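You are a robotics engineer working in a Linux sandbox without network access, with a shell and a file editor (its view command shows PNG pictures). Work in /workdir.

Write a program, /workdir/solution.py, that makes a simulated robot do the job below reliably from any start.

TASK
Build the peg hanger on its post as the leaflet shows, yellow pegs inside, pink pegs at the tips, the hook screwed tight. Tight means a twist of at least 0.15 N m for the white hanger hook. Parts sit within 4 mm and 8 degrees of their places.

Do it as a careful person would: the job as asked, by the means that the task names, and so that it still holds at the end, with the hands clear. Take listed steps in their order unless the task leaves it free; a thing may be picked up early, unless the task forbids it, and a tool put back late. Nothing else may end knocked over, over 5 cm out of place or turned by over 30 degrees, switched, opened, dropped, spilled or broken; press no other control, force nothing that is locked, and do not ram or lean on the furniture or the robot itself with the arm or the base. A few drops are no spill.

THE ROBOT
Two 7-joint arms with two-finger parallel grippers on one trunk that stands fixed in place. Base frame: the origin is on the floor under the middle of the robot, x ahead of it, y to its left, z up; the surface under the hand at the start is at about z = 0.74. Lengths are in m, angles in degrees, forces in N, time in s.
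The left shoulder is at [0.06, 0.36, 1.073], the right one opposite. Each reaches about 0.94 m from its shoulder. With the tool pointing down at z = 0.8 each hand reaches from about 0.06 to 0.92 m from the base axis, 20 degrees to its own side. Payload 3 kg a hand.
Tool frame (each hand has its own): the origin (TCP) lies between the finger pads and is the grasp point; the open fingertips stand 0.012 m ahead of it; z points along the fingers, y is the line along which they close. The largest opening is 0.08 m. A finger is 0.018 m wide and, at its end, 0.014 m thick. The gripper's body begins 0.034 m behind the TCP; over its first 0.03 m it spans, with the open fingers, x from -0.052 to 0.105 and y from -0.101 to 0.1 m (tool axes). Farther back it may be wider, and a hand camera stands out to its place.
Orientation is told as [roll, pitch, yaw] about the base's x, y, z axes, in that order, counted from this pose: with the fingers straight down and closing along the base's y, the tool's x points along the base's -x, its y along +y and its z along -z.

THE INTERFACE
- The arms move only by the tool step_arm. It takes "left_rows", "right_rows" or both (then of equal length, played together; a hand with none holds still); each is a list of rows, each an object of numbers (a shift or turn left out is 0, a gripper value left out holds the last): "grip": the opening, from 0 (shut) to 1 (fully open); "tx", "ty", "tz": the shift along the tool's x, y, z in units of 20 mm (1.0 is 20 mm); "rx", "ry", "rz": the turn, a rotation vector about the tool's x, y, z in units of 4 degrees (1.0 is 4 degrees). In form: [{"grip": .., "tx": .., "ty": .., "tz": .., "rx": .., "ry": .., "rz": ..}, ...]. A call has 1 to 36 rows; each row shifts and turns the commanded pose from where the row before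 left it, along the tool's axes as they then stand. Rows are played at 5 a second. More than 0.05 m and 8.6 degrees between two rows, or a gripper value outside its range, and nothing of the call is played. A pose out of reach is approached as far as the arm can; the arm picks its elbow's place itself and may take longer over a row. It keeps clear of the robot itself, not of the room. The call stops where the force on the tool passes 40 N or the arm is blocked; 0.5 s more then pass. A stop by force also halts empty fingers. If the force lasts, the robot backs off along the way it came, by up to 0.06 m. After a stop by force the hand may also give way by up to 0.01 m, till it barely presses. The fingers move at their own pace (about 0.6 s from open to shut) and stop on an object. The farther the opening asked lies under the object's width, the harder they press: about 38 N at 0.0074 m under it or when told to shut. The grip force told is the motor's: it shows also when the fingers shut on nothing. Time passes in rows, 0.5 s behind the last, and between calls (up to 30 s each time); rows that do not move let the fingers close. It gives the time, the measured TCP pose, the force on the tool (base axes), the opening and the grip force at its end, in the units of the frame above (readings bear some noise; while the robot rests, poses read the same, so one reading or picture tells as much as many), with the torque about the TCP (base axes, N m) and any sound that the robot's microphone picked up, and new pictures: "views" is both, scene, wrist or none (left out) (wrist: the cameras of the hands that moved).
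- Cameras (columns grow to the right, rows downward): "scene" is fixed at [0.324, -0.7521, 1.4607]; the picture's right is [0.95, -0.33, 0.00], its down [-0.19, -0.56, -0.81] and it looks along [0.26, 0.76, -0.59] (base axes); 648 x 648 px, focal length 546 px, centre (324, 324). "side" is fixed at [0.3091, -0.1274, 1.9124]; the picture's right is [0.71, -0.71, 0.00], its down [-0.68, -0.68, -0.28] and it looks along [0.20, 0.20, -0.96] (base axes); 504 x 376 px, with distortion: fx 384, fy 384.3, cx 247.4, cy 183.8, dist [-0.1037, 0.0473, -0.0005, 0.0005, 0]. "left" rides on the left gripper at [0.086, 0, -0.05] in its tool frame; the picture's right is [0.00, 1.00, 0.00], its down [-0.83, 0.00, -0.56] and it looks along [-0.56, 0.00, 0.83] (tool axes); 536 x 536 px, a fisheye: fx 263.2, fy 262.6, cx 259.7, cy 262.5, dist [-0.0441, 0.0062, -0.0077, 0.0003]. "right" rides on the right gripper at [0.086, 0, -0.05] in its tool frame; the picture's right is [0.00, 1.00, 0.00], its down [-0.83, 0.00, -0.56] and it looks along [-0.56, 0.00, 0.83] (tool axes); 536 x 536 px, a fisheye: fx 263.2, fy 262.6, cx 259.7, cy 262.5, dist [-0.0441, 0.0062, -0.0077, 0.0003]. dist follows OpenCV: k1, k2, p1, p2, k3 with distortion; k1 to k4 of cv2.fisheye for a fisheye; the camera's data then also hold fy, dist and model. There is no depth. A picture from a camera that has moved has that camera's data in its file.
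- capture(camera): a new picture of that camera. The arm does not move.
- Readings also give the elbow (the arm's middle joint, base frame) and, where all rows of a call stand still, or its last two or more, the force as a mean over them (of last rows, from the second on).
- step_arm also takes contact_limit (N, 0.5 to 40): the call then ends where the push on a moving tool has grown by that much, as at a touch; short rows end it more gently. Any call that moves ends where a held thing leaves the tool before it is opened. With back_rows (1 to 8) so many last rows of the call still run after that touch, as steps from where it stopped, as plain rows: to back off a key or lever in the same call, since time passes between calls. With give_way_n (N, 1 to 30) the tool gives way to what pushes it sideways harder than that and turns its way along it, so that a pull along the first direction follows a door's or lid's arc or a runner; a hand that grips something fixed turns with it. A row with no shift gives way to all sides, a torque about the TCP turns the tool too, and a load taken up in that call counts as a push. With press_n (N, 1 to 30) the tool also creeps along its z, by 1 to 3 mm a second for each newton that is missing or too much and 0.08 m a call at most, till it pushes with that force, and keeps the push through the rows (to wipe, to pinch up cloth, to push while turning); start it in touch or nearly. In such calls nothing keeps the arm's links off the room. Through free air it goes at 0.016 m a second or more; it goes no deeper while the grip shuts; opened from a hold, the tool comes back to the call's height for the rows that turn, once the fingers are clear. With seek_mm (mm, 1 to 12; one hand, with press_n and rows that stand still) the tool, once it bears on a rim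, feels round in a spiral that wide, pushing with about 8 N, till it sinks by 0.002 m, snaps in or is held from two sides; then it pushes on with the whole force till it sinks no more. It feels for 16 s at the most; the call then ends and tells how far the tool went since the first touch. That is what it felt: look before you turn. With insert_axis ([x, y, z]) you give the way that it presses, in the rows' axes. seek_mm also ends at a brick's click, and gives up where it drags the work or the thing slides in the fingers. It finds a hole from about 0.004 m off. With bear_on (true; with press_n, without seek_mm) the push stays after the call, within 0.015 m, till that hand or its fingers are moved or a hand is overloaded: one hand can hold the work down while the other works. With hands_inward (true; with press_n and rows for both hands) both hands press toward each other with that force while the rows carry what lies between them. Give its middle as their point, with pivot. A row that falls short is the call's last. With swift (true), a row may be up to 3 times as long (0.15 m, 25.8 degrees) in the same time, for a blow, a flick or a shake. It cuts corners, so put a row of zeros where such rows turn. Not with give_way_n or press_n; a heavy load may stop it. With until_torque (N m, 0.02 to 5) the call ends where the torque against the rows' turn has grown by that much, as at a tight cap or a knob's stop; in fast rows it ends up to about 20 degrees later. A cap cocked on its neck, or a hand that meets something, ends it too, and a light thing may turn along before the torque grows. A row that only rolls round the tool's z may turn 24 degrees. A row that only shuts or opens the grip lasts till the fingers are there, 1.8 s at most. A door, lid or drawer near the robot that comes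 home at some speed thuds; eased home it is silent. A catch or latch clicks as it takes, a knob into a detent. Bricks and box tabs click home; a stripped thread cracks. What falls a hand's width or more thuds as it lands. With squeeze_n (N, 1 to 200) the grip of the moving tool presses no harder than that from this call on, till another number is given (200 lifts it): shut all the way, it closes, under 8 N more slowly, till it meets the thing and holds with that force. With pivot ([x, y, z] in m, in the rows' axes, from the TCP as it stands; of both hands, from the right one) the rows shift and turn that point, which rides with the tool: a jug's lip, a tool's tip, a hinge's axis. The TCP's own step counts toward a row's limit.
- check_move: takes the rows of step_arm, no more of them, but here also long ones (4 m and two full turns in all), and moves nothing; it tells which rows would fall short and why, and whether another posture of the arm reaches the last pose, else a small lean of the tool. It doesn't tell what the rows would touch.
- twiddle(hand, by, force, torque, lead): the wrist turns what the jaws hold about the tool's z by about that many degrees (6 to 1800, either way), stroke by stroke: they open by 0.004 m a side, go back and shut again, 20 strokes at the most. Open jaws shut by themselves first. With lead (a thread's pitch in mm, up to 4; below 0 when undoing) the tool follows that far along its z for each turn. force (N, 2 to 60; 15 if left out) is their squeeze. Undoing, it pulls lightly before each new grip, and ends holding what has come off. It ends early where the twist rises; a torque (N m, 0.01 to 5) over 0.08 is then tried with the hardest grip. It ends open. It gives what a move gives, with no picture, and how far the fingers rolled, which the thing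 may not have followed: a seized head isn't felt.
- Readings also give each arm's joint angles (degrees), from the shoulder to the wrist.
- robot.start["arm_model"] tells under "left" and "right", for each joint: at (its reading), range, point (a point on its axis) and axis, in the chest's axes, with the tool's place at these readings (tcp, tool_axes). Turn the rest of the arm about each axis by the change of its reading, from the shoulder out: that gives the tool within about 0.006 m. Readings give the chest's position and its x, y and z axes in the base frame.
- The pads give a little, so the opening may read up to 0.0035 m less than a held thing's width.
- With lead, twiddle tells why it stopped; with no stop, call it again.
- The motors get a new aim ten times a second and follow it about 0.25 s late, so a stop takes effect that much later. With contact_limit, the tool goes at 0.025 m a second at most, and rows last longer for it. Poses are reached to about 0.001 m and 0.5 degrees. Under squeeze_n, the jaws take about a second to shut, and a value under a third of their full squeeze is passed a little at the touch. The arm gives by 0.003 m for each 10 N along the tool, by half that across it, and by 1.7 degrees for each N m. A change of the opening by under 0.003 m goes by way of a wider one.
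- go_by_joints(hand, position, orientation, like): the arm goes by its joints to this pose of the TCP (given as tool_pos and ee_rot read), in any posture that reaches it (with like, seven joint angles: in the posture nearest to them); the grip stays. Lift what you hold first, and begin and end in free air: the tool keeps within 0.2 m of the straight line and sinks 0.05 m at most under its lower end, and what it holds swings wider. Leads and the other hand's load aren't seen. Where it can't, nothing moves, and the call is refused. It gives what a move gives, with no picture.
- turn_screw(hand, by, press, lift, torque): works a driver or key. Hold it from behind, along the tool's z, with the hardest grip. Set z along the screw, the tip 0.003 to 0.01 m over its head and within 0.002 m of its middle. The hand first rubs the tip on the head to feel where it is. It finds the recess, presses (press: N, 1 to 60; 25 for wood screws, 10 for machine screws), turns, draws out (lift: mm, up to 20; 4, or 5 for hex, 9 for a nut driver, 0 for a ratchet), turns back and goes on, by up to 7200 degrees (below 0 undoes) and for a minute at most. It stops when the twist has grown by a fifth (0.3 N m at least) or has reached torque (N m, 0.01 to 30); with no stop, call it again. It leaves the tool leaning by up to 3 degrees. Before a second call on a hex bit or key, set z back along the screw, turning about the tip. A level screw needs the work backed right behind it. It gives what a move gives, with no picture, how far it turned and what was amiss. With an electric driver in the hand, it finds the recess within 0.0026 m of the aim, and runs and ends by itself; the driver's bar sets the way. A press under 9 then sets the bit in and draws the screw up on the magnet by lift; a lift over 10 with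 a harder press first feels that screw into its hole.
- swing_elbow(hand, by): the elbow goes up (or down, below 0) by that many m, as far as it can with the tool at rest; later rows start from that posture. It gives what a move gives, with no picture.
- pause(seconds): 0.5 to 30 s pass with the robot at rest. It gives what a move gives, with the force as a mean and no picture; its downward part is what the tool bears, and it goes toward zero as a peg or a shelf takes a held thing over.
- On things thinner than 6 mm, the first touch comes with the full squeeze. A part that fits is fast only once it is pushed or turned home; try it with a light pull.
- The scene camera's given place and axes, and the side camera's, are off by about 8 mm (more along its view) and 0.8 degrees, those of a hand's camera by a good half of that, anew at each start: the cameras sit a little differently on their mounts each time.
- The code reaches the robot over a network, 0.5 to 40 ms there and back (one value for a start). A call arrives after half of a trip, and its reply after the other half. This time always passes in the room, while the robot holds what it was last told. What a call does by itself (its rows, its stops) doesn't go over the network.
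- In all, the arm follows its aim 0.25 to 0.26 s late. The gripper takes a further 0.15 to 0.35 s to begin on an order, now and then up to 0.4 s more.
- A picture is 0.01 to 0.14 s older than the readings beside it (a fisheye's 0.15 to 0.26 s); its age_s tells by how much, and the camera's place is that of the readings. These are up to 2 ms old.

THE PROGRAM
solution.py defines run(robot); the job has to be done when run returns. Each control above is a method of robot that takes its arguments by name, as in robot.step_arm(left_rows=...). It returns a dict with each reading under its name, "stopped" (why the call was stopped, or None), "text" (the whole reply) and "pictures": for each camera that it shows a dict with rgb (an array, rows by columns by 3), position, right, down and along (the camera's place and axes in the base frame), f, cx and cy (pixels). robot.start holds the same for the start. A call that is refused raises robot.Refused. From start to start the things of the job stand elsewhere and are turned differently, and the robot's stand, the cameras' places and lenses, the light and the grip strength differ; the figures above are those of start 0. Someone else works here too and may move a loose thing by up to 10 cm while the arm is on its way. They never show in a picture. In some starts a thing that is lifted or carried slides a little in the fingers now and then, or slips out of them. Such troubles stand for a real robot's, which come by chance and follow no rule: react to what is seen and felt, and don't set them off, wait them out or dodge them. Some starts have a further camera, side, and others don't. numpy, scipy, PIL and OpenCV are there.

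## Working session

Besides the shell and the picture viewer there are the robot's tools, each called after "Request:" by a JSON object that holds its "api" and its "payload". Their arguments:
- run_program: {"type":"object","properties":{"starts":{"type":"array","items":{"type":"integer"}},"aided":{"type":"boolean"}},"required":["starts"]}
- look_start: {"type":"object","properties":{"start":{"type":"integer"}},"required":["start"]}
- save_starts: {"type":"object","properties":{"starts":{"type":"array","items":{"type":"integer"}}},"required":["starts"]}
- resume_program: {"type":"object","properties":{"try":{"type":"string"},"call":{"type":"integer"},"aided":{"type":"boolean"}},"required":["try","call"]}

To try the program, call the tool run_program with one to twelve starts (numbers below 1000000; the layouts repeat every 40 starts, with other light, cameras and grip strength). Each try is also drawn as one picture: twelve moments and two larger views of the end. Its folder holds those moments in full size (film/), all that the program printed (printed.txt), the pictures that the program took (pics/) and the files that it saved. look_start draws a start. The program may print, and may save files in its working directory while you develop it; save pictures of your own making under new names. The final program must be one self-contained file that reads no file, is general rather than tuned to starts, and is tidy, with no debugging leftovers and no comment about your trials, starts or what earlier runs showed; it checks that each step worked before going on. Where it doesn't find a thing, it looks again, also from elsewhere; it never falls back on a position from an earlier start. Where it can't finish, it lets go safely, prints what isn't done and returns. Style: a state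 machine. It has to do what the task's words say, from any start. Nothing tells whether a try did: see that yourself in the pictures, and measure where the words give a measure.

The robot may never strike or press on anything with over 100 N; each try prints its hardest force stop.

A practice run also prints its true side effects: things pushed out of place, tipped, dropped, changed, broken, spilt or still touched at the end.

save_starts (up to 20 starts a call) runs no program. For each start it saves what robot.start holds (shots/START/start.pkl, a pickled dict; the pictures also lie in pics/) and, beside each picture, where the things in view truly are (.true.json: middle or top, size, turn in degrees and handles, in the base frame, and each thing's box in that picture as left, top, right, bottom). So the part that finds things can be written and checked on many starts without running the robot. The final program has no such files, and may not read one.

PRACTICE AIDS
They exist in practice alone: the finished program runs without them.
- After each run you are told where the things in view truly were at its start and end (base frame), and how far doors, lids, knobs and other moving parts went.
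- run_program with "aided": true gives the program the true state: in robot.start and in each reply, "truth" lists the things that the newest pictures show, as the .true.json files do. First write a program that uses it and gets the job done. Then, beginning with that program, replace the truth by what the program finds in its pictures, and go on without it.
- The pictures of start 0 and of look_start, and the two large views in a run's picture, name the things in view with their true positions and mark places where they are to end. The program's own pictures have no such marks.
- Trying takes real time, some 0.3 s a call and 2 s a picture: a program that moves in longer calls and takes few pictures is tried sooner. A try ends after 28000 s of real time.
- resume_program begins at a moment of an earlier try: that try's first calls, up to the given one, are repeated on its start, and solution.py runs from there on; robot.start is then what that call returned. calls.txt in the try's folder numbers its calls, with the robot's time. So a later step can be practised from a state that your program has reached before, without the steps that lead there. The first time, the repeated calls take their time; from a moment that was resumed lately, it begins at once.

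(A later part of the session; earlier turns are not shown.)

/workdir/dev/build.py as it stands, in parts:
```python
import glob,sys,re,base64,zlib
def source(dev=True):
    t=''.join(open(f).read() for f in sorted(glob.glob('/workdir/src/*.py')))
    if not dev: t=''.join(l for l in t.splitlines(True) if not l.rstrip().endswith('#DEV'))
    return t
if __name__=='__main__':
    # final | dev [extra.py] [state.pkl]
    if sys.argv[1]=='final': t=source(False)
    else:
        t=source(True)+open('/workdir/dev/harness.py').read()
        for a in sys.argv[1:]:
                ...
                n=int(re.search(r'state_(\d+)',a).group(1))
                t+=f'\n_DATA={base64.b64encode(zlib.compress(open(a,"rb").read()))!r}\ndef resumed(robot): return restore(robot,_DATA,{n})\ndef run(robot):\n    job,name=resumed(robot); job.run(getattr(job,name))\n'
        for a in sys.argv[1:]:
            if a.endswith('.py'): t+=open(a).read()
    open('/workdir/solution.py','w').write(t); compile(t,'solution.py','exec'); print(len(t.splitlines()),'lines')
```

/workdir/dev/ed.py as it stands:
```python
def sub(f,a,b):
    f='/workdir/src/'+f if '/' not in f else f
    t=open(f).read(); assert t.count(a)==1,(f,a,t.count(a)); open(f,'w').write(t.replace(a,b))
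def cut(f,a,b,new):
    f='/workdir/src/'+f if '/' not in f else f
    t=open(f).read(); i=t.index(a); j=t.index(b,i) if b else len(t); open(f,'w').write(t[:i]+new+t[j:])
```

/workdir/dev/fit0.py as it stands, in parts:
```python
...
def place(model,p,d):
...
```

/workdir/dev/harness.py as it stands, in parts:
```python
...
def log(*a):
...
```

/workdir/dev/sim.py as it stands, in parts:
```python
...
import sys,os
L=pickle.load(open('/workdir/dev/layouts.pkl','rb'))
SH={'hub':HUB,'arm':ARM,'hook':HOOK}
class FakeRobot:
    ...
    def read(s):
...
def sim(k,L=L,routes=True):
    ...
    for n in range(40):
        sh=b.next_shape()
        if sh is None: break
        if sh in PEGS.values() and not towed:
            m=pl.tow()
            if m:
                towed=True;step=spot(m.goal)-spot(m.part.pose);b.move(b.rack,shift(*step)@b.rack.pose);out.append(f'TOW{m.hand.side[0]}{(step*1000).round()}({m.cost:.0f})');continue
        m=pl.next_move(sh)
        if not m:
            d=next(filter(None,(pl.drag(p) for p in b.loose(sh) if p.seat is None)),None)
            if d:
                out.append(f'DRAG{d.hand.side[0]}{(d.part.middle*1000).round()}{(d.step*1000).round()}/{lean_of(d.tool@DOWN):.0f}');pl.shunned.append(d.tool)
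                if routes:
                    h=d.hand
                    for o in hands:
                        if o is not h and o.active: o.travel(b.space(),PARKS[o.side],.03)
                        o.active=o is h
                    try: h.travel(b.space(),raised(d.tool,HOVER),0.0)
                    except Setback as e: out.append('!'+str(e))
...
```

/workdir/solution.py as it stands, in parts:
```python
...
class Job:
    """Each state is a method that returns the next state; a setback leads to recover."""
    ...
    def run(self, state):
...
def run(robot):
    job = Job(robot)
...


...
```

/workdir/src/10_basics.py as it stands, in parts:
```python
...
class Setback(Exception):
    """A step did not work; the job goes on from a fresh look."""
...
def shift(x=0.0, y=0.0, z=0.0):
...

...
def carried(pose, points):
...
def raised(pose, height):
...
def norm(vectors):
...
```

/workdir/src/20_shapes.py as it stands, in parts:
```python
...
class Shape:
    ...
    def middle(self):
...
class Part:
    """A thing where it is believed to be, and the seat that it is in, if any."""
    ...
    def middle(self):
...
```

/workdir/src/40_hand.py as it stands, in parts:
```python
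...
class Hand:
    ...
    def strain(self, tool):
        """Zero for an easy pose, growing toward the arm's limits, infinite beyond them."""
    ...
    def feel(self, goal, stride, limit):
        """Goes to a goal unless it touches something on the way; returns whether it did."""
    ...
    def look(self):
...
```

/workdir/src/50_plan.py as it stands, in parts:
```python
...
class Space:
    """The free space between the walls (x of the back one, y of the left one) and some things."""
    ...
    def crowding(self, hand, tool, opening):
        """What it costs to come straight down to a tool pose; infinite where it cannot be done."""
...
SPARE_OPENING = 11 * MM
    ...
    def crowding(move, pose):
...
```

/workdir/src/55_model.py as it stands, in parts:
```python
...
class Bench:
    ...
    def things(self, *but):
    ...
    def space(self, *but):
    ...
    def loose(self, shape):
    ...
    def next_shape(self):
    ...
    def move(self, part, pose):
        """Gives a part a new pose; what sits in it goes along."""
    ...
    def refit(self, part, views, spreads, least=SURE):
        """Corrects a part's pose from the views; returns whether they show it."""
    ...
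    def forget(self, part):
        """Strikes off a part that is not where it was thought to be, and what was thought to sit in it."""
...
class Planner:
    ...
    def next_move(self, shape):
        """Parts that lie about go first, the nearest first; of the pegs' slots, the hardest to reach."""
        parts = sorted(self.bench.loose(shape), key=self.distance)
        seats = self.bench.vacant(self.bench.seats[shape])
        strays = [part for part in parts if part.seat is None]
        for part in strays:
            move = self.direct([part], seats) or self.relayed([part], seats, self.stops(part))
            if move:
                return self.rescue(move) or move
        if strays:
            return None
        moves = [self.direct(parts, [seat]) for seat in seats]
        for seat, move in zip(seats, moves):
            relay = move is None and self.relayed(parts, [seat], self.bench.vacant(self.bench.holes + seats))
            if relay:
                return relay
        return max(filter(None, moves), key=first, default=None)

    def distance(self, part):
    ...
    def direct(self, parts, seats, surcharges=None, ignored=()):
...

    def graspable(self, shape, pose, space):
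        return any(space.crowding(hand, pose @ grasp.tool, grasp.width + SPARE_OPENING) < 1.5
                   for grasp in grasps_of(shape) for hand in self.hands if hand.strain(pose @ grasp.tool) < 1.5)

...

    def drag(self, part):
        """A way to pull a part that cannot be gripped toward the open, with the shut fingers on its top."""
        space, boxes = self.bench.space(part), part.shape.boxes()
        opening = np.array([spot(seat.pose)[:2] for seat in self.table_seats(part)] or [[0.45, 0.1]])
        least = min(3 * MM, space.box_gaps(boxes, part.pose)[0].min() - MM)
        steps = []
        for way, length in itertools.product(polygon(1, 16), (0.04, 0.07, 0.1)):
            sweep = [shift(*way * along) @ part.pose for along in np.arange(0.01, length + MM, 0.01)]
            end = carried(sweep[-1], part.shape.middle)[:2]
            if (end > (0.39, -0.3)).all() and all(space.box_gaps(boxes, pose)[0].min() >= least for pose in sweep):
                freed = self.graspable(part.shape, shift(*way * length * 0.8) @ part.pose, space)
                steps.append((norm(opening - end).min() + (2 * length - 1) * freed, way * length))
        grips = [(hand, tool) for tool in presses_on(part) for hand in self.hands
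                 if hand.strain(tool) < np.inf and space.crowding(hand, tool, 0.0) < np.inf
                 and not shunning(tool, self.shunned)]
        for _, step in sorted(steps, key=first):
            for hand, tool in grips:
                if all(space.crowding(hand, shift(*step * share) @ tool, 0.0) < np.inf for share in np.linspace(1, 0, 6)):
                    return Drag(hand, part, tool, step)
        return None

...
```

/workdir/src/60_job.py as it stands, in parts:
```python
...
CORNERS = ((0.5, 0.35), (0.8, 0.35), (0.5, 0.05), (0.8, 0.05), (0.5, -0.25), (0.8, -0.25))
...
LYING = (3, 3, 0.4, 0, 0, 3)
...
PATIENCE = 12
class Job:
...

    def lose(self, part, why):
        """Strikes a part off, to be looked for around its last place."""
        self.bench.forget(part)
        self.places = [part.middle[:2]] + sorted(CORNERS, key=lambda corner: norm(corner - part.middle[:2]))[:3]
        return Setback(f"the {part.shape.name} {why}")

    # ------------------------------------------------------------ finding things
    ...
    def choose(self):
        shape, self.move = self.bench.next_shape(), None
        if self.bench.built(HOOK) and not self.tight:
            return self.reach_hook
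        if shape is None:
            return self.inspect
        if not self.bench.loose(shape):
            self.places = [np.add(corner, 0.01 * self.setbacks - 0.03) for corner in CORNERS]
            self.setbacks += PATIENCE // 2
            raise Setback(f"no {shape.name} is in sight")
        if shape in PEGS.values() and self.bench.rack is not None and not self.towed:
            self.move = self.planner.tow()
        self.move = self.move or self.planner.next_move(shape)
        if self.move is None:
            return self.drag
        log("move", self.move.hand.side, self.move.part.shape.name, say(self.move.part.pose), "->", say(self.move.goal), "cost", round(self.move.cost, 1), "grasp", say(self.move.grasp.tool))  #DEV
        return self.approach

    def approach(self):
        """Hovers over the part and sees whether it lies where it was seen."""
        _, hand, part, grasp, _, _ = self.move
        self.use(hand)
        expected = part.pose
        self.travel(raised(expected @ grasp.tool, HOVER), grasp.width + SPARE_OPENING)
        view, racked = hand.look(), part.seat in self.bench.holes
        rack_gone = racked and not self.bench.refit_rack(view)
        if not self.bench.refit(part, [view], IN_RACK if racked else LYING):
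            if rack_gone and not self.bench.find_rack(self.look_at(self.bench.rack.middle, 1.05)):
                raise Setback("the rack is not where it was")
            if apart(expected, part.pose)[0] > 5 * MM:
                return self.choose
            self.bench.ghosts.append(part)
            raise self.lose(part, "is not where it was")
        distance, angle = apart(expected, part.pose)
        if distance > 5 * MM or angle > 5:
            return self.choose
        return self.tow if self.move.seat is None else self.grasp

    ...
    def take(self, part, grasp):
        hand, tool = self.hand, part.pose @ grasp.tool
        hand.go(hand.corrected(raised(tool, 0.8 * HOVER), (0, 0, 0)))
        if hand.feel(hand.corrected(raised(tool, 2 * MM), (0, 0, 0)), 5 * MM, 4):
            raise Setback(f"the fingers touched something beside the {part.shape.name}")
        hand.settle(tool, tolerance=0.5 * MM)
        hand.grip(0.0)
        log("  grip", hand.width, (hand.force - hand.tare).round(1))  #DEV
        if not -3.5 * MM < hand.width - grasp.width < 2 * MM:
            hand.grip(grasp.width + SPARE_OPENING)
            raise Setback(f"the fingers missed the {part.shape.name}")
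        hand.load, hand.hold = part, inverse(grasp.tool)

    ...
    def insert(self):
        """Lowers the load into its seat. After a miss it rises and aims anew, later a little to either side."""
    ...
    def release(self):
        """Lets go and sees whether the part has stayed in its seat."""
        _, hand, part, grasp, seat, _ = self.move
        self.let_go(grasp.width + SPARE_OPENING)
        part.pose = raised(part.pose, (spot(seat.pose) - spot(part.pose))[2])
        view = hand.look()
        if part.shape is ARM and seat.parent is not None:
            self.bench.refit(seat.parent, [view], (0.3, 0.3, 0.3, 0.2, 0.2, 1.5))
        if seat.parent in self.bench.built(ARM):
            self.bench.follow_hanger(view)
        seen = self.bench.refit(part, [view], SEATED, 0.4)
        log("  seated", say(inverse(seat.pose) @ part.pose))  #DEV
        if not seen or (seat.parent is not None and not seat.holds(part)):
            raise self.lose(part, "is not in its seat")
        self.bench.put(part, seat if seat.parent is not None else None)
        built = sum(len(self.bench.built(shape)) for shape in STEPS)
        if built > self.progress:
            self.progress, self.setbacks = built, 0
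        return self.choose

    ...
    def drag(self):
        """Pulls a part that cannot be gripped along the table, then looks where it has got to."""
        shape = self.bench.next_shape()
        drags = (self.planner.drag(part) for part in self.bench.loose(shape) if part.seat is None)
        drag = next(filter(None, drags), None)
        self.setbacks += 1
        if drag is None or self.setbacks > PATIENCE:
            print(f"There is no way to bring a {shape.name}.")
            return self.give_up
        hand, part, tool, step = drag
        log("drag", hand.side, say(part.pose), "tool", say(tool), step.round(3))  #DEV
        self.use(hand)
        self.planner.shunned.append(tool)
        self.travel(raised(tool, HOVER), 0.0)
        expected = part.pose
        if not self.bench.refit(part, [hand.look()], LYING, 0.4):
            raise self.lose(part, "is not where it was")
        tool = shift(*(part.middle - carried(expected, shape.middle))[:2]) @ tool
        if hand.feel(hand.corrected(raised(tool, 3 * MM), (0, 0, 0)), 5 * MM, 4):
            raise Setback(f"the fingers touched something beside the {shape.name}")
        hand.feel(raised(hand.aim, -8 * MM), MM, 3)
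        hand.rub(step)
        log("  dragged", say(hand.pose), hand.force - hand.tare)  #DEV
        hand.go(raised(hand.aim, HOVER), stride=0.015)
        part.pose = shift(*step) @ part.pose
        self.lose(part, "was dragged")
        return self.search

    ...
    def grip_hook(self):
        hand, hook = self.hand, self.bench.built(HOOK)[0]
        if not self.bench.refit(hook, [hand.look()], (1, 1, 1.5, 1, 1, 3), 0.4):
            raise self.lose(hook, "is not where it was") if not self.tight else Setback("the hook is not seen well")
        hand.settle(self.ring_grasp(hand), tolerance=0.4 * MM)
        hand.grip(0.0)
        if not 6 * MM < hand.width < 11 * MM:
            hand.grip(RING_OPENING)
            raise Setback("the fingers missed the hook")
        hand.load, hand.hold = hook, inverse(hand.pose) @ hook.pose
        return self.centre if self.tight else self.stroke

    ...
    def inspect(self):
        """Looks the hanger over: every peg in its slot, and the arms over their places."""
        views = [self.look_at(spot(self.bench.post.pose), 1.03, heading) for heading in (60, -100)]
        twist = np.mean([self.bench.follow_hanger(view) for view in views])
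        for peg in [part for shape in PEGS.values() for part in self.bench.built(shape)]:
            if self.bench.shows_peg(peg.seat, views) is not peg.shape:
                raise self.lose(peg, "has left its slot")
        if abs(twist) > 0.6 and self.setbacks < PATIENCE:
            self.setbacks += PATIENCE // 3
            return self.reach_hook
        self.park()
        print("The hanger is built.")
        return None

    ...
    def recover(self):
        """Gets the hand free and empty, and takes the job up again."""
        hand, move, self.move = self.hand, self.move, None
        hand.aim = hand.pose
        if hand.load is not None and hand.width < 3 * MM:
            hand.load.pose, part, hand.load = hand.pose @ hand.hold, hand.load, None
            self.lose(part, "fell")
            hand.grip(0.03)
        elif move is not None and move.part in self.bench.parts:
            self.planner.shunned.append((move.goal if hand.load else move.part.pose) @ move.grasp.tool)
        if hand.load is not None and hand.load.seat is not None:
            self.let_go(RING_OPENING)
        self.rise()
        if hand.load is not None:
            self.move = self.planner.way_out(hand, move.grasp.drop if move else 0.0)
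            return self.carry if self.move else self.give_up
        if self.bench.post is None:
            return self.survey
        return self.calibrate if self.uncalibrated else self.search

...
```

```bash
cd /workdir; cat > /tmp/e2.py <<'EOF'
import sys; sys.path.insert(0,'/workdir/dev')
from ed import *
M='55_model.py';J='60_job.py'
sub(M,'''        if strays:
            return None
''','''        if strays:
            return next(filter(None, map(self.drag, strays)), None)
''')
cut(M,'''    def graspable(self, shape, pose, space):''','''    def drag(self, part):''','''    def graspable(self, shape, pose, space, effort=1.5):
        return any(space.crowding(hand, pose @ grasp.tool, grasp.width + SPARE_OPENING) < effort
                   for grasp in grasps_of(shape) for hand in self.hands if hand.strain(pose @ grasp.tool) < effort)

    def rescue(self, move):
        """A move or a drag that first gets a part out of a corner in which this move would shut it."""
        strays = [part for part in self.bench.parts if part.seat is None]
        placed = Part(move.part.shape, move.goal)
        for part in strays:
            if part is move.part or self.distance(part) > 0.3 or move.seat.parent is None:
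                continue
            if self.graspable(part.shape, part.pose, Space(self.bench.walls, self.bench.things(part, move.part) + [placed])):
                continue
            stops = self.stops(part)
            rescue = self.direct([part], stops, dict.fromkeys(stops, 0.0))
            if not rescue and not self.graspable(part.shape, part.pose, self.bench.space(*strays), np.inf):
                rescue = self.drag(part)
            if rescue:
                return rescue
        return None

''')
sub(J,'''    def lose(self, part, why):
        """Strikes a part off, to be looked for around its last place."""
        self.bench.forget(part)
        self.places = [part.middle[:2]] + sorted(CORNERS, key=lambda corner: norm(corner - part.middle[:2]))[:3]
        return Setback(f"the {part.shape.name} {why}")
''','''    def lose(self, part):
        """Strikes a part off, to be looked for around its last place."""
        self.bench.forget(part)
        self.places = [part.middle[:2]] + sorted(CORNERS, key=lambda corner: norm(corner - part.middle[:2]))[:3]
''')
sub(J,'''        if self.move is None:
            return self.drag
''','''        if self.move is None:
            print(f"There is no way to bring a {shape.name}.")
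            return self.give_up
        if isinstance(self.move, Drag):
            return self.drag
''')
sub(J,'''            raise self.lose(part, "is not where it was")
        distance''','''            self.lose(part)
            raise Setback(f"the {part.shape.name} is not where it was")
        distance''')
sub(J,'''            raise self.lose(part, "is not in its seat")''','''            self.lose(part)
            raise Setback(f"the {part.shape.name} is not in its seat")''')
cut(J,'''        shape = self.bench.next_shape()
        drags =''','''        log("drag"''','''        (hand, part, tool, step), self.move = self.move, None
        self.setbacks += 1
        if self.setbacks > PATIENCE:
            raise Setback(f"the {part.shape.name} cannot be pulled into the open")
''')
sub(J,'''        expected = part.pose
        if not self.bench.refit(part, [hand.look()], LYING, 0.4):
            raise self.lose(part, "is not where it was")
        tool = shift(*(part.middle - carried(expected, shape.middle))[:2]) @ tool
''','''        expected = part.middle
        if not self.bench.refit(part, [hand.look()], LYING, 0.4):
            self.lose(part)
            raise Setback(f"the {part.shape.name} is not where it was")
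        tool = shift(*(part.middle - expected)[:2]) @ tool
''')
sub(J,'''beside the {shape.name}")
        hand.feel(raised(hand.aim, -8''','''beside the {part.shape.name}")
        hand.feel(raised(hand.aim, -8''')
sub(J,'''        self.lose(part, "was dragged")''','''        self.lose(part)''')
sub(J,'''            raise self.lose(hook, "is not where it was") if not self.tight else Setback("the hook is not seen well")''','''            if not self.tight:
                self.lose(hook)
            raise Setback("the hook is not seen where it was")''')
sub(J,'''                raise self.lose(peg, "has left its slot")''','''                self.lose(peg)
                raise Setback(f"a {peg.shape.name} has left its slot")''')
sub(J,'''            self.lose(part, "fell")''','''            self.lose(part)''')
sub('dev/sim.py','''        if not m:
            d=next(filter(None,(pl.drag(p) for p in b.loose(sh) if p.seat is None)),None)
            if d:''','''        if isinstance(m,Drag):
            d=m
            if d:''')
EOF
python /tmp/e2.py; grep -n "lose(" src/*; cd dev;  export OMP_NUM_THREADS=1 OPENBLAS_NUM_THREADS=1; (timeout 550 python sim.py 13 3 > s1.txt 2>&1 & timeout 550 python sim.py 14 10 > s2.txt 2>&1; wait); cat s1.txt s2.txt
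```

```text
src/60_job.py:68:    def lose(self, part):
src/60_job.py:155:            self.lose(part)
src/60_job.py:263:            self.lose(part)
src/60_job.py:285:            self.lose(part)
src/60_job.py:295:        self.lose(part)
src/60_job.py:337:                self.lose(hook)
src/60_job.py:394:                self.lose(peg)
src/60_job.py:416:            self.lose(part)
13 DRAGl[803.  88. 750.][15. 37.]/15 RELAY:La/10w Lh RELAY:La/20w(5) La La La La La La Rh/30(5) Ly/5 RELAY:Ry Ly Ly/15 Ry Ry Ry Rp/30w(6) Lp/30w Lp/20w Rp Rp Rp 52s 
      |l wall 209 sw 30 q1 62 marg 28 err 0 |r sw 35 q1 37 marg 26 err 0 | swings 10 dev 13 calls 180
3 RELAY:La/10w Rh Ra/20 Ra Ra La La La Rh/20 TOWl[-27. -17.   0.](-1) Ry Ly Ry Ly Ly Ly/30 Rp/15 Lp Lp Lp Lp Lpw 47s 
      |l wall 131 sw 28 q1 63 marg 28 err 0 |r sw 21 q1 83 marg 35 err 0 | swings 13 dev 13 calls 164
14 DRAGr[ 657. -111.  750.][-27. -65.]/0 Rh La La Ra/20 Ra La La Rh TOWl[-32. -21.   0.](-1) Ry/10 Ly Ry Ly Ly Ly Rp/15 Lp Lp Lp Lp Lpw 45s 
      |l wall 132 sw 26 q1 53 marg 36 err 0 |r sw 28 q1 83 marg 36 err 0 | swings 8 dev 14 calls 154
10 Lh La La La La La DRAGl[906. 354. 750.][-37. -15.]/15 RELAY:La/30(8) La Rh Ry/10 Ly Ly/20 Ry Ry Ry Rp/15 Lp Lp/10 Rp Rp Rp 47s 
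      |l wall 131 sw 30 q1 43 marg 25 err 0 |r sw 27 q1 31 marg 35 err 0 | swings 7 dev 10 calls 150
```

```bash
cd /workdir; python - <<'EOF'
t=open('dev/build.py').read()
t=t.replace("def run(robot):\\n    job,name=resumed(robot); job.run(getattr(job,name))\\n'","def run(robot):\\n    job,name=resumed(robot) if robot.start[\"time_s\"]>1 else (Job(robot),\"survey\")\\n    job.run(getattr(job,name))\\n'")
open('dev/build.py','w').write(t)
EOF
ls runs/021_start2/state_057*; python dev/build.py dev runs/021_start2/state_0573_recover.pkl; tail -4 solution.py | cut -c1-150
```

```text
runs/021_start2/state_0572_carry.pkl
runs/021_start2/state_0573_recover.pkl
runs/021_start2/state_0573_search.pkl
runs/021_start2/state_0574_recover.pkl
runs/021_start2/state_0574_search.pkl
runs/021_start2/state_0577_search.pkl
2183 lines
def resumed(robot): return restore(robot,_DATA,573)
def run(robot):
    job,name=resumed(robot) if robot.start["time_s"]>1 else (Job(robot),"survey")
    job.run(getattr(job,name))
```

Request:
{"api": "run_program", "payload": {"starts": [3,4,5,10,13,14,6,16]}}

```text
start 3: the program ran to its end; ended at 1092 s after 778 calls; force stops 0; side effects: none; picture: runs/022_start3/film.png
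truly, at the start (base frame, m): white hanger hub middle [0.783, -0.204, 0.765], turned 67.0 degrees; blue hanger arm middle [0.721, 0.317, 0.75], turned 88.0 degrees; yellow hanger peg middle [0.403, -0.132, 0.778], turned -57.0 degrees; pink hanger peg middle [0.43, -0.174, 0.778], turned -57.0 degrees; blue hanger arm middle [0.595, 0.317, 0.75], turned -111.0 degrees; yellow hanger peg middle [0.496, -0.19, 0.778], turned -57.0 degrees; pink hanger peg middle [0.441, -0.107, 0.778], turned -57.0 degrees; blue hanger arm middle [0.517, 0.03, 0.75], turned 167.0 degrees; yellow hanger peg middle [0.458, -0.216, 0.778], turned -57.0 degrees; pink hanger peg middle [0.469, -0.149, 0.778], turned -57.0 degrees; blue hanger arm middle [0.49, 0.256, 0.75], turned -39.0 degrees; yellow hanger peg middle [0.507, -0.123, 0.778], turned -57.0 degrees; pink hanger peg middle [0.48, -0.081, 0.778], turned -57.0 degrees; blue hanger arm middle [0.67, 0.453, 0.75], turned 84.0 degrees; yellow hanger peg middle [0.535, -0.165, 0.778], turned -57.0 degrees; pink hanger peg middle [0.573, -0.14, 0.778], turned -57.0 degrees
truly, at the end (base frame, m): white hanger hub middle [0.66, 0.05, 0.843], turned 90.0 degrees; blue hanger arm middle [0.739, 0.096, 0.846], turned 30.0 degrees; yellow hanger peg middle [0.577, 0.002, 0.822], turned 30.0 degrees; pink hanger peg middle [0.662, -0.094, 0.822], turned -89.0 degrees; blue hanger arm middle [0.66, 0.141, 0.846], turned 90.0 degrees; yellow hanger peg middle [0.743, 0.097, 0.822], turned -150.0 degrees; pink hanger peg middle [0.784, 0.122, 0.822], turned -150.0 degrees; blue hanger arm middle [0.581, 0.004, 0.846], turned -150.0 degrees; yellow hanger peg middle [0.576, 0.098, 0.822], turned -30.0 degrees; pink hanger peg middle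 [0.536, -0.022, 0.822], turned 30.0 degrees; blue hanger arm middle [0.58, 0.096, 0.846], turned 150.0 degrees; yellow hanger peg middle [0.743, 0.002, 0.822], turned 151.0 degrees; pink hanger peg middle [0.66, 0.193, 0.822], turned -90.0 degrees; blue hanger arm middle [0.739, 0.004, 0.846], turned -30.0 degrees; yellow hanger peg middle [0.661, -0.046, 0.822], turned -89.0 degrees; pink hanger peg middle [0.535, 0.122, 0.822], turned -31.0 degrees
Setback: the arm is not where it was.
Setback: the hook slipped out.
The hanger is built.

start 4: the program ran to its end; ended at 1100 s after 781 calls; force stops 0; side effects: none; picture: runs/022_start4/film.png
truly, at the start (base frame, m): white hanger hub middle [0.633, -0.021, 0.765], turned 49.0 degrees; blue hanger arm middle [0.546, 0.494, 0.75], turned 127.0 degrees; yellow hanger peg middle [0.59, -0.155, 0.778], turned -107.0 degrees; pink hanger peg middle [0.576, -0.203, 0.778], turned -107.0 degrees; blue hanger arm middle [0.835, 0.222, 0.75], turned 90.0 degrees; yellow hanger peg middle [0.606, -0.264, 0.778], turned -107.0 degrees; pink hanger peg middle [0.634, -0.168, 0.778], turned -107.0 degrees; blue hanger arm middle [0.513, 0.102, 0.75], turned 176.0 degrees; yellow hanger peg middle [0.562, -0.251, 0.778], turned -107.0 degrees; pink hanger peg middle [0.62, -0.216, 0.778], turned -107.0 degrees; blue hanger arm middle [0.499, 0.276, 0.75], turned 160.0 degrees; yellow hanger peg middle [0.664, -0.229, 0.778], turned -107.0 degrees; pink hanger peg middle [0.678, -0.182, 0.778], turned -107.0 degrees; blue hanger arm middle [0.683, 0.321, 0.75], turned -41.0 degrees; yellow hanger peg middle [0.65, -0.277, 0.778], turned -107.0 degrees; pink hanger peg middle [0.694, -0.29,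 0.778], turned -107.0 degrees
truly, at the end (base frame, m): white hanger hub middle [0.71, 0.1, 0.843], turned 90.0 degrees; blue hanger arm middle [0.789, 0.054, 0.846], turned -30.0 degrees; yellow hanger peg middle [0.793, 0.052, 0.822], turned 151.0 degrees; pink hanger peg middle [0.835, 0.17, 0.822], turned 30.0 degrees; blue hanger arm middle [0.631, 0.146, 0.846], turned 150.0 degrees; yellow hanger peg middle [0.627, 0.051, 0.822], turned -150.0 degrees; pink hanger peg middle [0.834, 0.029, 0.822], turned -30.0 degrees; blue hanger arm middle [0.789, 0.145, 0.846], turned 30.0 degrees; yellow hanger peg middle [0.793, 0.147, 0.822], turned -150.0 degrees; pink hanger peg middle [0.708, 0.243, 0.822], turned 91.0 degrees; blue hanger arm middle [0.709, 0.191, 0.846], turned 91.0 degrees; yellow hanger peg middle [0.627, 0.148, 0.822], turned 150.0 degrees; pink hanger peg middle [0.585, 0.027, 0.822], turned -149.0 degrees; blue hanger arm middle [0.71, 0.008, 0.846], turned -90.0 degrees; yellow hanger peg middle [0.71, 0.004, 0.822], turned -90.0 degrees; pink hanger peg middle [0.585, 0.172, 0.822], turned 150.0 degrees
The hanger is built.

start 5: the program ran to its end; ended at 1077 s after 772 calls; force stops 0; side effects: none; picture: runs/022_start5/film.png
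truly, at the start (base frame, m): white hanger hub middle [0.943, -0.271, 0.765], turned 91.0 degrees; blue hanger arm middle [0.625, 0.216, 0.75], turned 85.0 degrees; yellow hanger peg middle [0.506, -0.1, 0.778], turned -89.0 degrees; pink hanger peg middle [0.507, -0.15, 0.778], turned -89.0 degrees; blue hanger arm middle [0.53, 0.375, 0.75], turned 75.0 degrees; yellow hanger peg middle [0.554, -0.199, 0.778], turned -89.0 degrees; pink hanger peg middle [0.552, -0.099, 0.778], turned -89.0 degrees; blue hanger arm middle [0.66, 0.408, 0.75], turned -107.0 degrees; yellow hanger peg middle [0.508, -0.2, 0.778], turned -89.0 degrees; pink hanger peg middle [0.553, -0.149, 0.778], turned -89.0 degrees; blue hanger arm middle [0.89, 0.368, 0.75], turned 67.0 degrees; yellow hanger peg middle [0.599, -0.149, 0.778], turned -89.0 degrees; pink hanger peg middle [0.598, -0.099, 0.778], turned -89.0 degrees; blue hanger arm middle [0.362, 0.153, 0.75], turned 105.0 degrees; yellow hanger peg middle [0.6, -0.199, 0.778], turned -89.0 degrees; pink hanger peg middle [0.646, -0.198, 0.778], turned -89.0 degrees
truly, at the end (base frame, m): white hanger hub middle [0.66, 0.05, 0.843], turned 89.0 degrees; blue hanger arm middle [0.74, 0.095, 0.846], turned 29.0 degrees; yellow hanger peg middle [0.743, 0.001, 0.822], turned -30.0 degrees; pink hanger peg middle [0.662, 0.194, 0.822], turned -90.0 degrees; blue hanger arm middle [0.58, 0.005, 0.846], turned -150.0 degrees; yellow hanger peg middle [0.577, 0.003, 0.822], turned -150.0 degrees; pink hanger peg middle [0.658, -0.093, 0.822], turned -90.0 degrees; blue hanger arm middle [0.739, 0.003, 0.846], turned -31.0 degrees; yellow hanger peg middle [0.744, 0.096, 0.822], turned -151.0 degrees; pink hanger peg middle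 [0.784, -0.024, 0.822], turned -30.0 degrees; blue hanger arm middle [0.659, -0.041, 0.846], turned -91.0 degrees; yellow hanger peg middle [0.662, 0.146, 0.822], turned -90.0 degrees; pink hanger peg middle [0.786, 0.12, 0.822], turned -150.0 degrees; blue hanger arm middle [0.582, 0.097, 0.846], turned 149.0 degrees; yellow hanger peg middle [0.578, 0.099, 0.822], turned 150.0 degrees; pink hanger peg middle [0.536, -0.021, 0.822], turned -150.0 degrees
Setback: the arm slipped out.
Setback: the arm slipped out.
The hanger is built.

start 10: the program ran to its end; ended at 1230 s after 831 calls; force stops 0; side effects: none; picture: runs/022_start10/film.png
truly, at the start (base frame, m): white hanger hub middle [0.56, -0.076, 0.765], turned 44.0 degrees; blue hanger arm middle [0.503, 0.34, 0.75], turned 35.0 degrees; yellow hanger peg middle [0.518, -0.221, 0.778], turned -86.0 degrees; pink hanger peg middle [0.522, -0.27, 0.778], turned -86.0 degrees; blue hanger arm middle [0.642, 0.436, 0.75], turned 110.0 degrees; yellow hanger peg middle [0.572, -0.317, 0.778], turned -86.0 degrees; pink hanger peg middle [0.564, -0.217, 0.778], turned -86.0 degrees; blue hanger arm middle [0.416, 0.178, 0.75], turned 103.0 degrees; yellow hanger peg middle [0.526, -0.32, 0.778], turned -86.0 degrees; pink hanger peg middle [0.568, -0.267, 0.778], turned -86.0 degrees; blue hanger arm middle [0.719, 0.192, 0.75], turned 34.0 degrees; yellow hanger peg middle [0.614, -0.263, 0.778], turned -86.0 degrees; pink hanger peg middle [0.61, -0.213, 0.778], turned -86.0 degrees; blue hanger arm middle [0.565, 0.189, 0.75], turned 63.0 degrees; yellow hanger peg middle [0.618, -0.313, 0.778], turned -86.0 degrees; pink hanger peg middle [0.664, -0.31, 0.778], turned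 -86.0 degrees
truly, at the end (base frame, m): white hanger hub middle [0.66, 0.05, 0.843], turned 30.0 degrees; blue hanger arm middle [0.581, 0.004, 0.846], turned -149.0 degrees; yellow hanger peg middle [0.742, 0.002, 0.822], turned 150.0 degrees; pink hanger peg middle [0.66, 0.194, 0.822], turned -89.0 degrees; blue hanger arm middle [0.66, -0.041, 0.846], turned -90.0 degrees; yellow hanger peg middle [0.66, -0.046, 0.822], turned -90.0 degrees; pink hanger peg middle [0.784, 0.122, 0.822], turned -150.0 degrees; blue hanger arm middle [0.58, 0.095, 0.846], turned 151.0 degrees; yellow hanger peg middle [0.743, 0.098, 0.822], turned -150.0 degrees; pink hanger peg middle [0.536, -0.023, 0.822], turned -150.0 degrees; blue hanger arm middle [0.739, 0.096, 0.846], turned 30.0 degrees; yellow hanger peg middle [0.66, 0.146, 0.822], turned -90.0 degrees; pink hanger peg middle [0.785, -0.022, 0.822], turned -30.0 degrees; blue hanger arm middle [0.66, 0.142, 0.846], turned 90.0 degrees; yellow hanger peg middle [0.577, 0.002, 0.822], turned -149.0 degrees; pink hanger peg middle [0.659, -0.093, 0.822], turned -90.0 degrees
Setback: the hub slipped out.
Setback: the arm slipped out.
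solution.py:1705: UserWarning: Gimbal lock detected. Setting third angle to zero since it is not possible to uniquely determine all angles.
  state = state()
Setback: the arm is not in its seat.
The hanger is built.

start 13: the program ran to its end; ended at 1049 s after 730 calls; force stops 0; side effects: none; picture: runs/022_start13/film.png
truly, at the start (base frame, m): white hanger hub middle [0.495, 0.016, 0.765], turned 23.0 degrees; blue hanger arm middle [0.5, 0.182, 0.75], turned -96.0 degrees; yellow hanger peg middle [0.622, -0.155, 0.778], turned -100.0 degrees; pink hanger peg middle [0.613, -0.205, 0.778], turned -100.0 degrees; blue hanger arm middle [0.673, 0.287, 0.75], turned -127.0 degrees; yellow hanger peg middle [0.65, -0.262, 0.778], turned -100.0 degrees; pink hanger peg middle [0.667, -0.163, 0.778], turned -100.0 degrees; blue hanger arm middle [0.711, 0.198, 0.75], turned 7.0 degrees; yellow hanger peg middle [0.604, -0.254, 0.778], turned -100.0 degrees; pink hanger peg middle [0.658, -0.213, 0.778], turned -100.0 degrees; blue hanger arm middle [0.803, 0.088, 0.75], turned -105.0 degrees; yellow hanger peg middle [0.704, -0.221, 0.778], turned -100.0 degrees; pink hanger peg middle [0.713, -0.172, 0.778], turned -100.0 degrees; blue hanger arm middle [0.741, 0.487, 0.75], turned 73.0 degrees; yellow hanger peg middle [0.695, -0.27, 0.778], turned -100.0 degrees; pink hanger peg middle [0.74, -0.278, 0.778], turned -100.0 degrees
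truly, at the end (base frame, m): white hanger hub middle [0.71, 0.1, 0.843], turned 31.0 degrees; blue hanger arm middle [0.711, 0.008, 0.846], turned -89.0 degrees; yellow hanger peg middle [0.793, 0.052, 0.822], turned 150.0 degrees; pink hanger peg middle [0.832, 0.176, 0.822], turned -148.0 degrees; blue hanger arm middle [0.709, 0.192, 0.846], turned 91.0 degrees; yellow hanger peg middle [0.628, 0.05, 0.822], turned -148.0 degrees; pink hanger peg middle [0.835, 0.029, 0.822], turned -30.0 degrees; blue hanger arm middle [0.632, 0.052, 0.846], turned -148.0 degrees; yellow hanger peg middle [0.709, 0.196, 0.822], turned -89.0 degrees; pink hanger peg middle [0.658, -0.213, 0.778], turned -100.0 degrees; blue hanger arm middle [0.629, 0.144, 0.846], turned 151.0 degrees; yellow hanger peg middle [0.626, 0.146, 0.822], turned 151.0 degrees; pink hanger peg middle [0.712, -0.172, 0.778], turned -100.0 degrees; blue hanger arm middle [0.79, 0.055, 0.846], turned -30.0 degrees; yellow hanger peg middle [0.711, 0.003, 0.822], turned -88.0 degrees; pink hanger peg middle [0.74, -0.278, 0.778], turned -100.0 degrees
Setback: the hub slipped out.
Setback: the pink peg does not go in.
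Not done: 5 x pink peg not placed

start 14: the program ran to its end; ended at 1089 s after 746 calls; force stops 0; side effects: none; picture: runs/022_start14/film.png
truly, at the start (base frame, m): white hanger hub middle [0.747, -0.189, 0.765], turned -178.0 degrees; blue hanger arm middle [0.478, 0.171, 0.75], turned -98.0 degrees; yellow hanger peg middle [0.414, -0.135, 0.778], turned -58.0 degrees; pink hanger peg middle [0.44, -0.178, 0.778], turned -58.0 degrees; blue hanger arm middle [0.657, -0.111, 0.75], turned -84.0 degrees; yellow hanger peg middle [0.505, -0.197, 0.778], turned -58.0 degrees; pink hanger peg middle [0.453, -0.111, 0.778], turned -58.0 degrees; blue hanger arm middle [0.546, 0.109, 0.75], turned 94.0 degrees; yellow hanger peg middle [0.466, -0.221, 0.778], turned -58.0 degrees; pink hanger peg middle [0.479, -0.154, 0.778], turned -58.0 degrees; blue hanger arm middle [0.731, 0.309, 0.75], turned 60.0 degrees; yellow hanger peg middle [0.518, -0.13, 0.778], turned -58.0 degrees; pink hanger peg middle [0.492, -0.087, 0.778], turned -58.0 degrees; blue hanger arm middle [0.717, 0.179, 0.75], turned -147.0 degrees; yellow hanger peg middle [0.544, -0.173, 0.778], turned -58.0 degrees; pink hanger peg middle [0.584, -0.148, 0.778], turned -58.0 degrees
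truly, at the end (base frame, m): white hanger hub middle [0.66, 0.05, 0.843], turned -150.0 degrees; blue hanger arm middle [0.739, 0.005, 0.846], turned -29.0 degrees; yellow hanger peg middle [0.577, 0.002, 0.822], turned 31.0 degrees; pink hanger peg middle [0.534, 0.121, 0.822], turned -29.0 degrees; blue hanger arm middle [0.58, 0.096, 0.846], turned 151.0 degrees; yellow hanger peg middle [0.743, 0.098, 0.822], turned -149.0 degrees; pink hanger peg middle [0.784, 0.122, 0.822], turned -149.0 degrees; blue hanger arm middle [0.581, 0.004, 0.846], turned -149.0 degrees; yellow hanger peg middle [0.576, 0.098, 0.822], turned -28.0 degrees; pink hanger peg middle [0.536, -0.023, 0.822], turned 31.0 degrees; blue hanger arm middle [0.66, 0.142, 0.846], turned 90.0 degrees; yellow hanger peg middle [0.743, 0.003, 0.822], turned 150.0 degrees; pink hanger peg middle [0.66, -0.093, 0.822], turned 90.0 degrees; blue hanger arm middle [0.739, 0.096, 0.846], turned 30.0 degrees; yellow hanger peg middle [0.66, -0.045, 0.822], turned -90.0 degrees; pink hanger peg middle [0.66, 0.193, 0.822], turned -90.0 degrees
The hanger is built.

start 6: the program ran to its end; ended at 1114 s after 765 calls; force stops 0; side effects: none; picture: runs/022_start6/film.png
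truly, at the start (base frame, m): white hanger hub middle [0.756, 0.066, 0.765], turned 112.0 degrees; blue hanger arm middle [0.564, 0.305, 0.75], turned -169.0 degrees; yellow hanger peg middle [0.412, -0.152, 0.778], turned -75.0 degrees; pink hanger peg middle [0.425, -0.201, 0.778], turned -75.0 degrees; blue hanger arm middle [0.726, 0.47, 0.75], turned 37.0 degrees; yellow hanger peg middle [0.482, -0.237, 0.778], turned -75.0 degrees; pink hanger peg middle [0.456, -0.141, 0.778], turned -75.0 degrees; blue hanger arm middle [0.442, 0.072, 0.75], turned -104.0 degrees; yellow hanger peg middle [0.437, -0.249, 0.778], turned -75.0 degrees; pink hanger peg middle [0.469, -0.189, 0.778], turned -75.0 degrees; blue hanger arm middle [0.633, -0.052, 0.75], turned 178.0 degrees; yellow hanger peg middle [0.514, -0.177, 0.778], turned -75.0 degrees; pink hanger peg middle [0.501, -0.129, 0.778], turned -75.0 degrees; blue hanger arm middle [0.49, 0.412, 0.75], turned 146.0 degrees; yellow hanger peg middle [0.526, -0.226, 0.778], turned -75.0 degrees; pink hanger peg middle [0.571, -0.214, 0.778], turned -75.0 degrees
truly, at the end (base frame, m): white hanger hub middle [0.66, 0.05, 0.843], turned 150.0 degrees; blue hanger arm middle [0.66, 0.141, 0.846], turned 91.0 degrees; yellow hanger peg middle [0.743, 0.098, 0.822], turned -150.0 degrees; pink hanger peg middle [0.536, -0.023, 0.822], turned 31.0 degrees; blue hanger arm middle [0.661, -0.042, 0.846], turned -89.0 degrees; yellow hanger peg middle [0.577, 0.001, 0.822], turned 30.0 degrees; pink hanger peg middle [0.785, 0.122, 0.822], turned -149.0 degrees; blue hanger arm middle [0.581, 0.003, 0.846], turned -150.0 degrees; yellow hanger peg middle [0.659, 0.145, 0.822], turned -89.0 degrees; pink hanger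 peg middle [0.659, 0.193, 0.822], turned -89.0 degrees; blue hanger arm middle [0.58, 0.094, 0.846], turned 151.0 degrees; yellow hanger peg middle [0.743, 0.003, 0.822], turned 151.0 degrees; pink hanger peg middle [0.785, -0.021, 0.822], turned -30.0 degrees; blue hanger arm middle [0.74, 0.005, 0.846], turned -29.0 degrees; yellow hanger peg middle [0.66, -0.046, 0.822], turned -90.0 degrees; pink hanger peg middle [0.661, -0.094, 0.822], turned -90.0 degrees
Setback: the arm slipped out.
The hanger is built.

start 16: the program ran to its end; ended at 1079 s after 751 calls; force stops 0; side effects: none; picture: runs/022_start16/film.png
truly, at the start (base frame, m): white hanger hub middle [0.813, -0.068, 0.765], turned -86.0 degrees; blue hanger arm middle [0.388, 0.453, 0.75], turned 36.0 degrees; yellow hanger peg middle [0.548, -0.114, 0.778], turned -106.0 degrees; pink hanger peg middle [0.534, -0.162, 0.778], turned -106.0 degrees; blue hanger arm middle [0.758, 0.156, 0.75], turned -102.0 degrees; yellow hanger peg middle [0.564, -0.223, 0.778], turned -106.0 degrees; pink hanger peg middle [0.592, -0.127, 0.778], turned -106.0 degrees; blue hanger arm middle [0.638, 0.3, 0.75], turned -20.0 degrees; yellow hanger peg middle [0.52, -0.21, 0.778], turned -106.0 degrees; pink hanger peg middle [0.578, -0.175, 0.778], turned -106.0 degrees; blue hanger arm middle [0.639, 0.516, 0.75], turned 136.0 degrees; yellow hanger peg middle [0.623, -0.188, 0.778], turned -106.0 degrees; pink hanger peg middle [0.637, -0.14, 0.778], turned -106.0 degrees; blue hanger arm middle [0.576, 0.021, 0.75], turned -56.0 degrees; yellow hanger peg middle [0.609, -0.236, 0.778], turned -106.0 degrees; pink hanger peg middle [0.653, -0.248, 0.778], turned -106.0 degrees
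truly, at the end (base frame, m): white hanger hub middle [0.66, 0.15, 0.843], turned -90.0 degrees; blue hanger arm middle [0.581, 0.195, 0.846], turned 150.0 degrees; yellow hanger peg middle [0.743, 0.101, 0.822], turned 151.0 degrees; pink hanger peg middle [0.659, 0.006, 0.822], turned -90.0 degrees; blue hanger arm middle [0.581, 0.103, 0.846], turned -150.0 degrees; yellow hanger peg middle [0.66, 0.246, 0.822], turned -89.0 degrees; pink hanger peg middle [0.784, 0.078, 0.822], turned -30.0 degrees; blue hanger arm middle [0.739, 0.195, 0.846], turned 30.0 degrees; yellow hanger peg middle [0.743, 0.197, 0.822], turned -149.0 degrees; pink hanger peg middle [0.784, 0.222, 0.822], turned -150.0 degrees; blue hanger arm middle [0.66, 0.241, 0.846], turned 91.0 degrees; yellow hanger peg middle [0.577, 0.197, 0.822], turned 151.0 degrees; pink hanger peg middle [0.536, 0.077, 0.822], turned 29.0 degrees; blue hanger arm middle [0.66, 0.058, 0.846], turned -90.0 degrees; yellow hanger peg middle [0.577, 0.101, 0.822], turned -149.0 degrees; pink hanger peg middle [0.535, 0.221, 0.822], turned 150.0 degrees
The hanger is built.
```

Request:
{"api": "resume_program", "payload": {"try": "021_start2", "call": 573}}

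```text
start 2: the program ran to its end; ended at 1120 s after 171 calls; force stops 0; side effects: none; picture: runs/023_start2/film.png
truly, at the start (base frame, m): white hanger hub middle [0.685, -0.089, 0.765], turned -7.0 degrees; blue hanger arm middle [0.732, 0.286, 0.75], turned 30.0 degrees; yellow hanger peg middle [0.557, -0.236, 0.778], turned -90.0 degrees; pink hanger peg middle [0.557, -0.286, 0.778], turned -90.0 degrees; blue hanger arm middle [0.596, 0.399, 0.75], turned 10.0 degrees; yellow hanger peg middle [0.603, -0.336, 0.778], turned -90.0 degrees; pink hanger peg middle [0.603, -0.236, 0.778], turned -90.0 degrees; blue hanger arm middle [0.857, 0.409, 0.75], turned 9.0 degrees; yellow hanger peg middle [0.557, -0.336, 0.778], turned -90.0 degrees; pink hanger peg middle [0.603, -0.286, 0.778], turned -90.0 degrees; blue hanger arm middle [0.562, -0.062, 0.75], turned 106.0 degrees; yellow hanger peg middle [0.649, -0.285, 0.778], turned -90.0 degrees; pink hanger peg middle [0.649, -0.235, 0.778], turned -90.0 degrees; blue hanger arm middle [0.498, 0.081, 0.75], turned 170.0 degrees; yellow hanger peg middle [0.649, -0.335, 0.778], turned -90.0 degrees; pink hanger peg middle [0.695, -0.335, 0.778], turned -90.0 degrees
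truly, at the end (base frame, m): white hanger hub middle [0.648, 0.044, 0.853], turned -22.0 degrees; blue hanger arm middle [0.631, 0.134, 0.861], turned 100.0 degrees; yellow hanger peg middle [0.724, 0.105, 0.857], turned -140.0 degrees; pink hanger peg middle [0.557, -0.286, 0.778], turned -90.0 degrees; blue hanger arm middle [0.579, -0.013, 0.832], turned -140.0 degrees; yellow hanger peg middle [0.567, -0.027, 0.746], turned -56.0 degrees; pink hanger peg middle [0.602, -0.236, 0.778], turned -90.0 degrees; blue hanger arm middle [0.664, -0.046, 0.85], turned -79.0 degrees; yellow hanger peg middle [0.557, -0.336, 0.778], turned -90.0 degrees; pink hanger peg middle [0.603, -0.286, 0.778], turned -90.0 degrees; blue hanger arm middle [0.73, 0.01, 0.872], turned -22.0 degrees; yellow hanger peg middle [0.636, 0.14, 0.839], turned -80.0 degrees; pink hanger peg middle [0.648, -0.235, 0.778], turned -90.0 degrees; blue hanger arm middle [0.563, 0.077, 0.838], turned 159.0 degrees; yellow hanger peg middle [0.565, 0.08, 0.815], turned 159.0 degrees; pink hanger peg middle [0.695, -0.335, 0.778], turned -89.0 degrees
Setback: the yellow peg does not go in.
Not done: 2 x yellow peg not placed, 6 x pink peg not placed
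```

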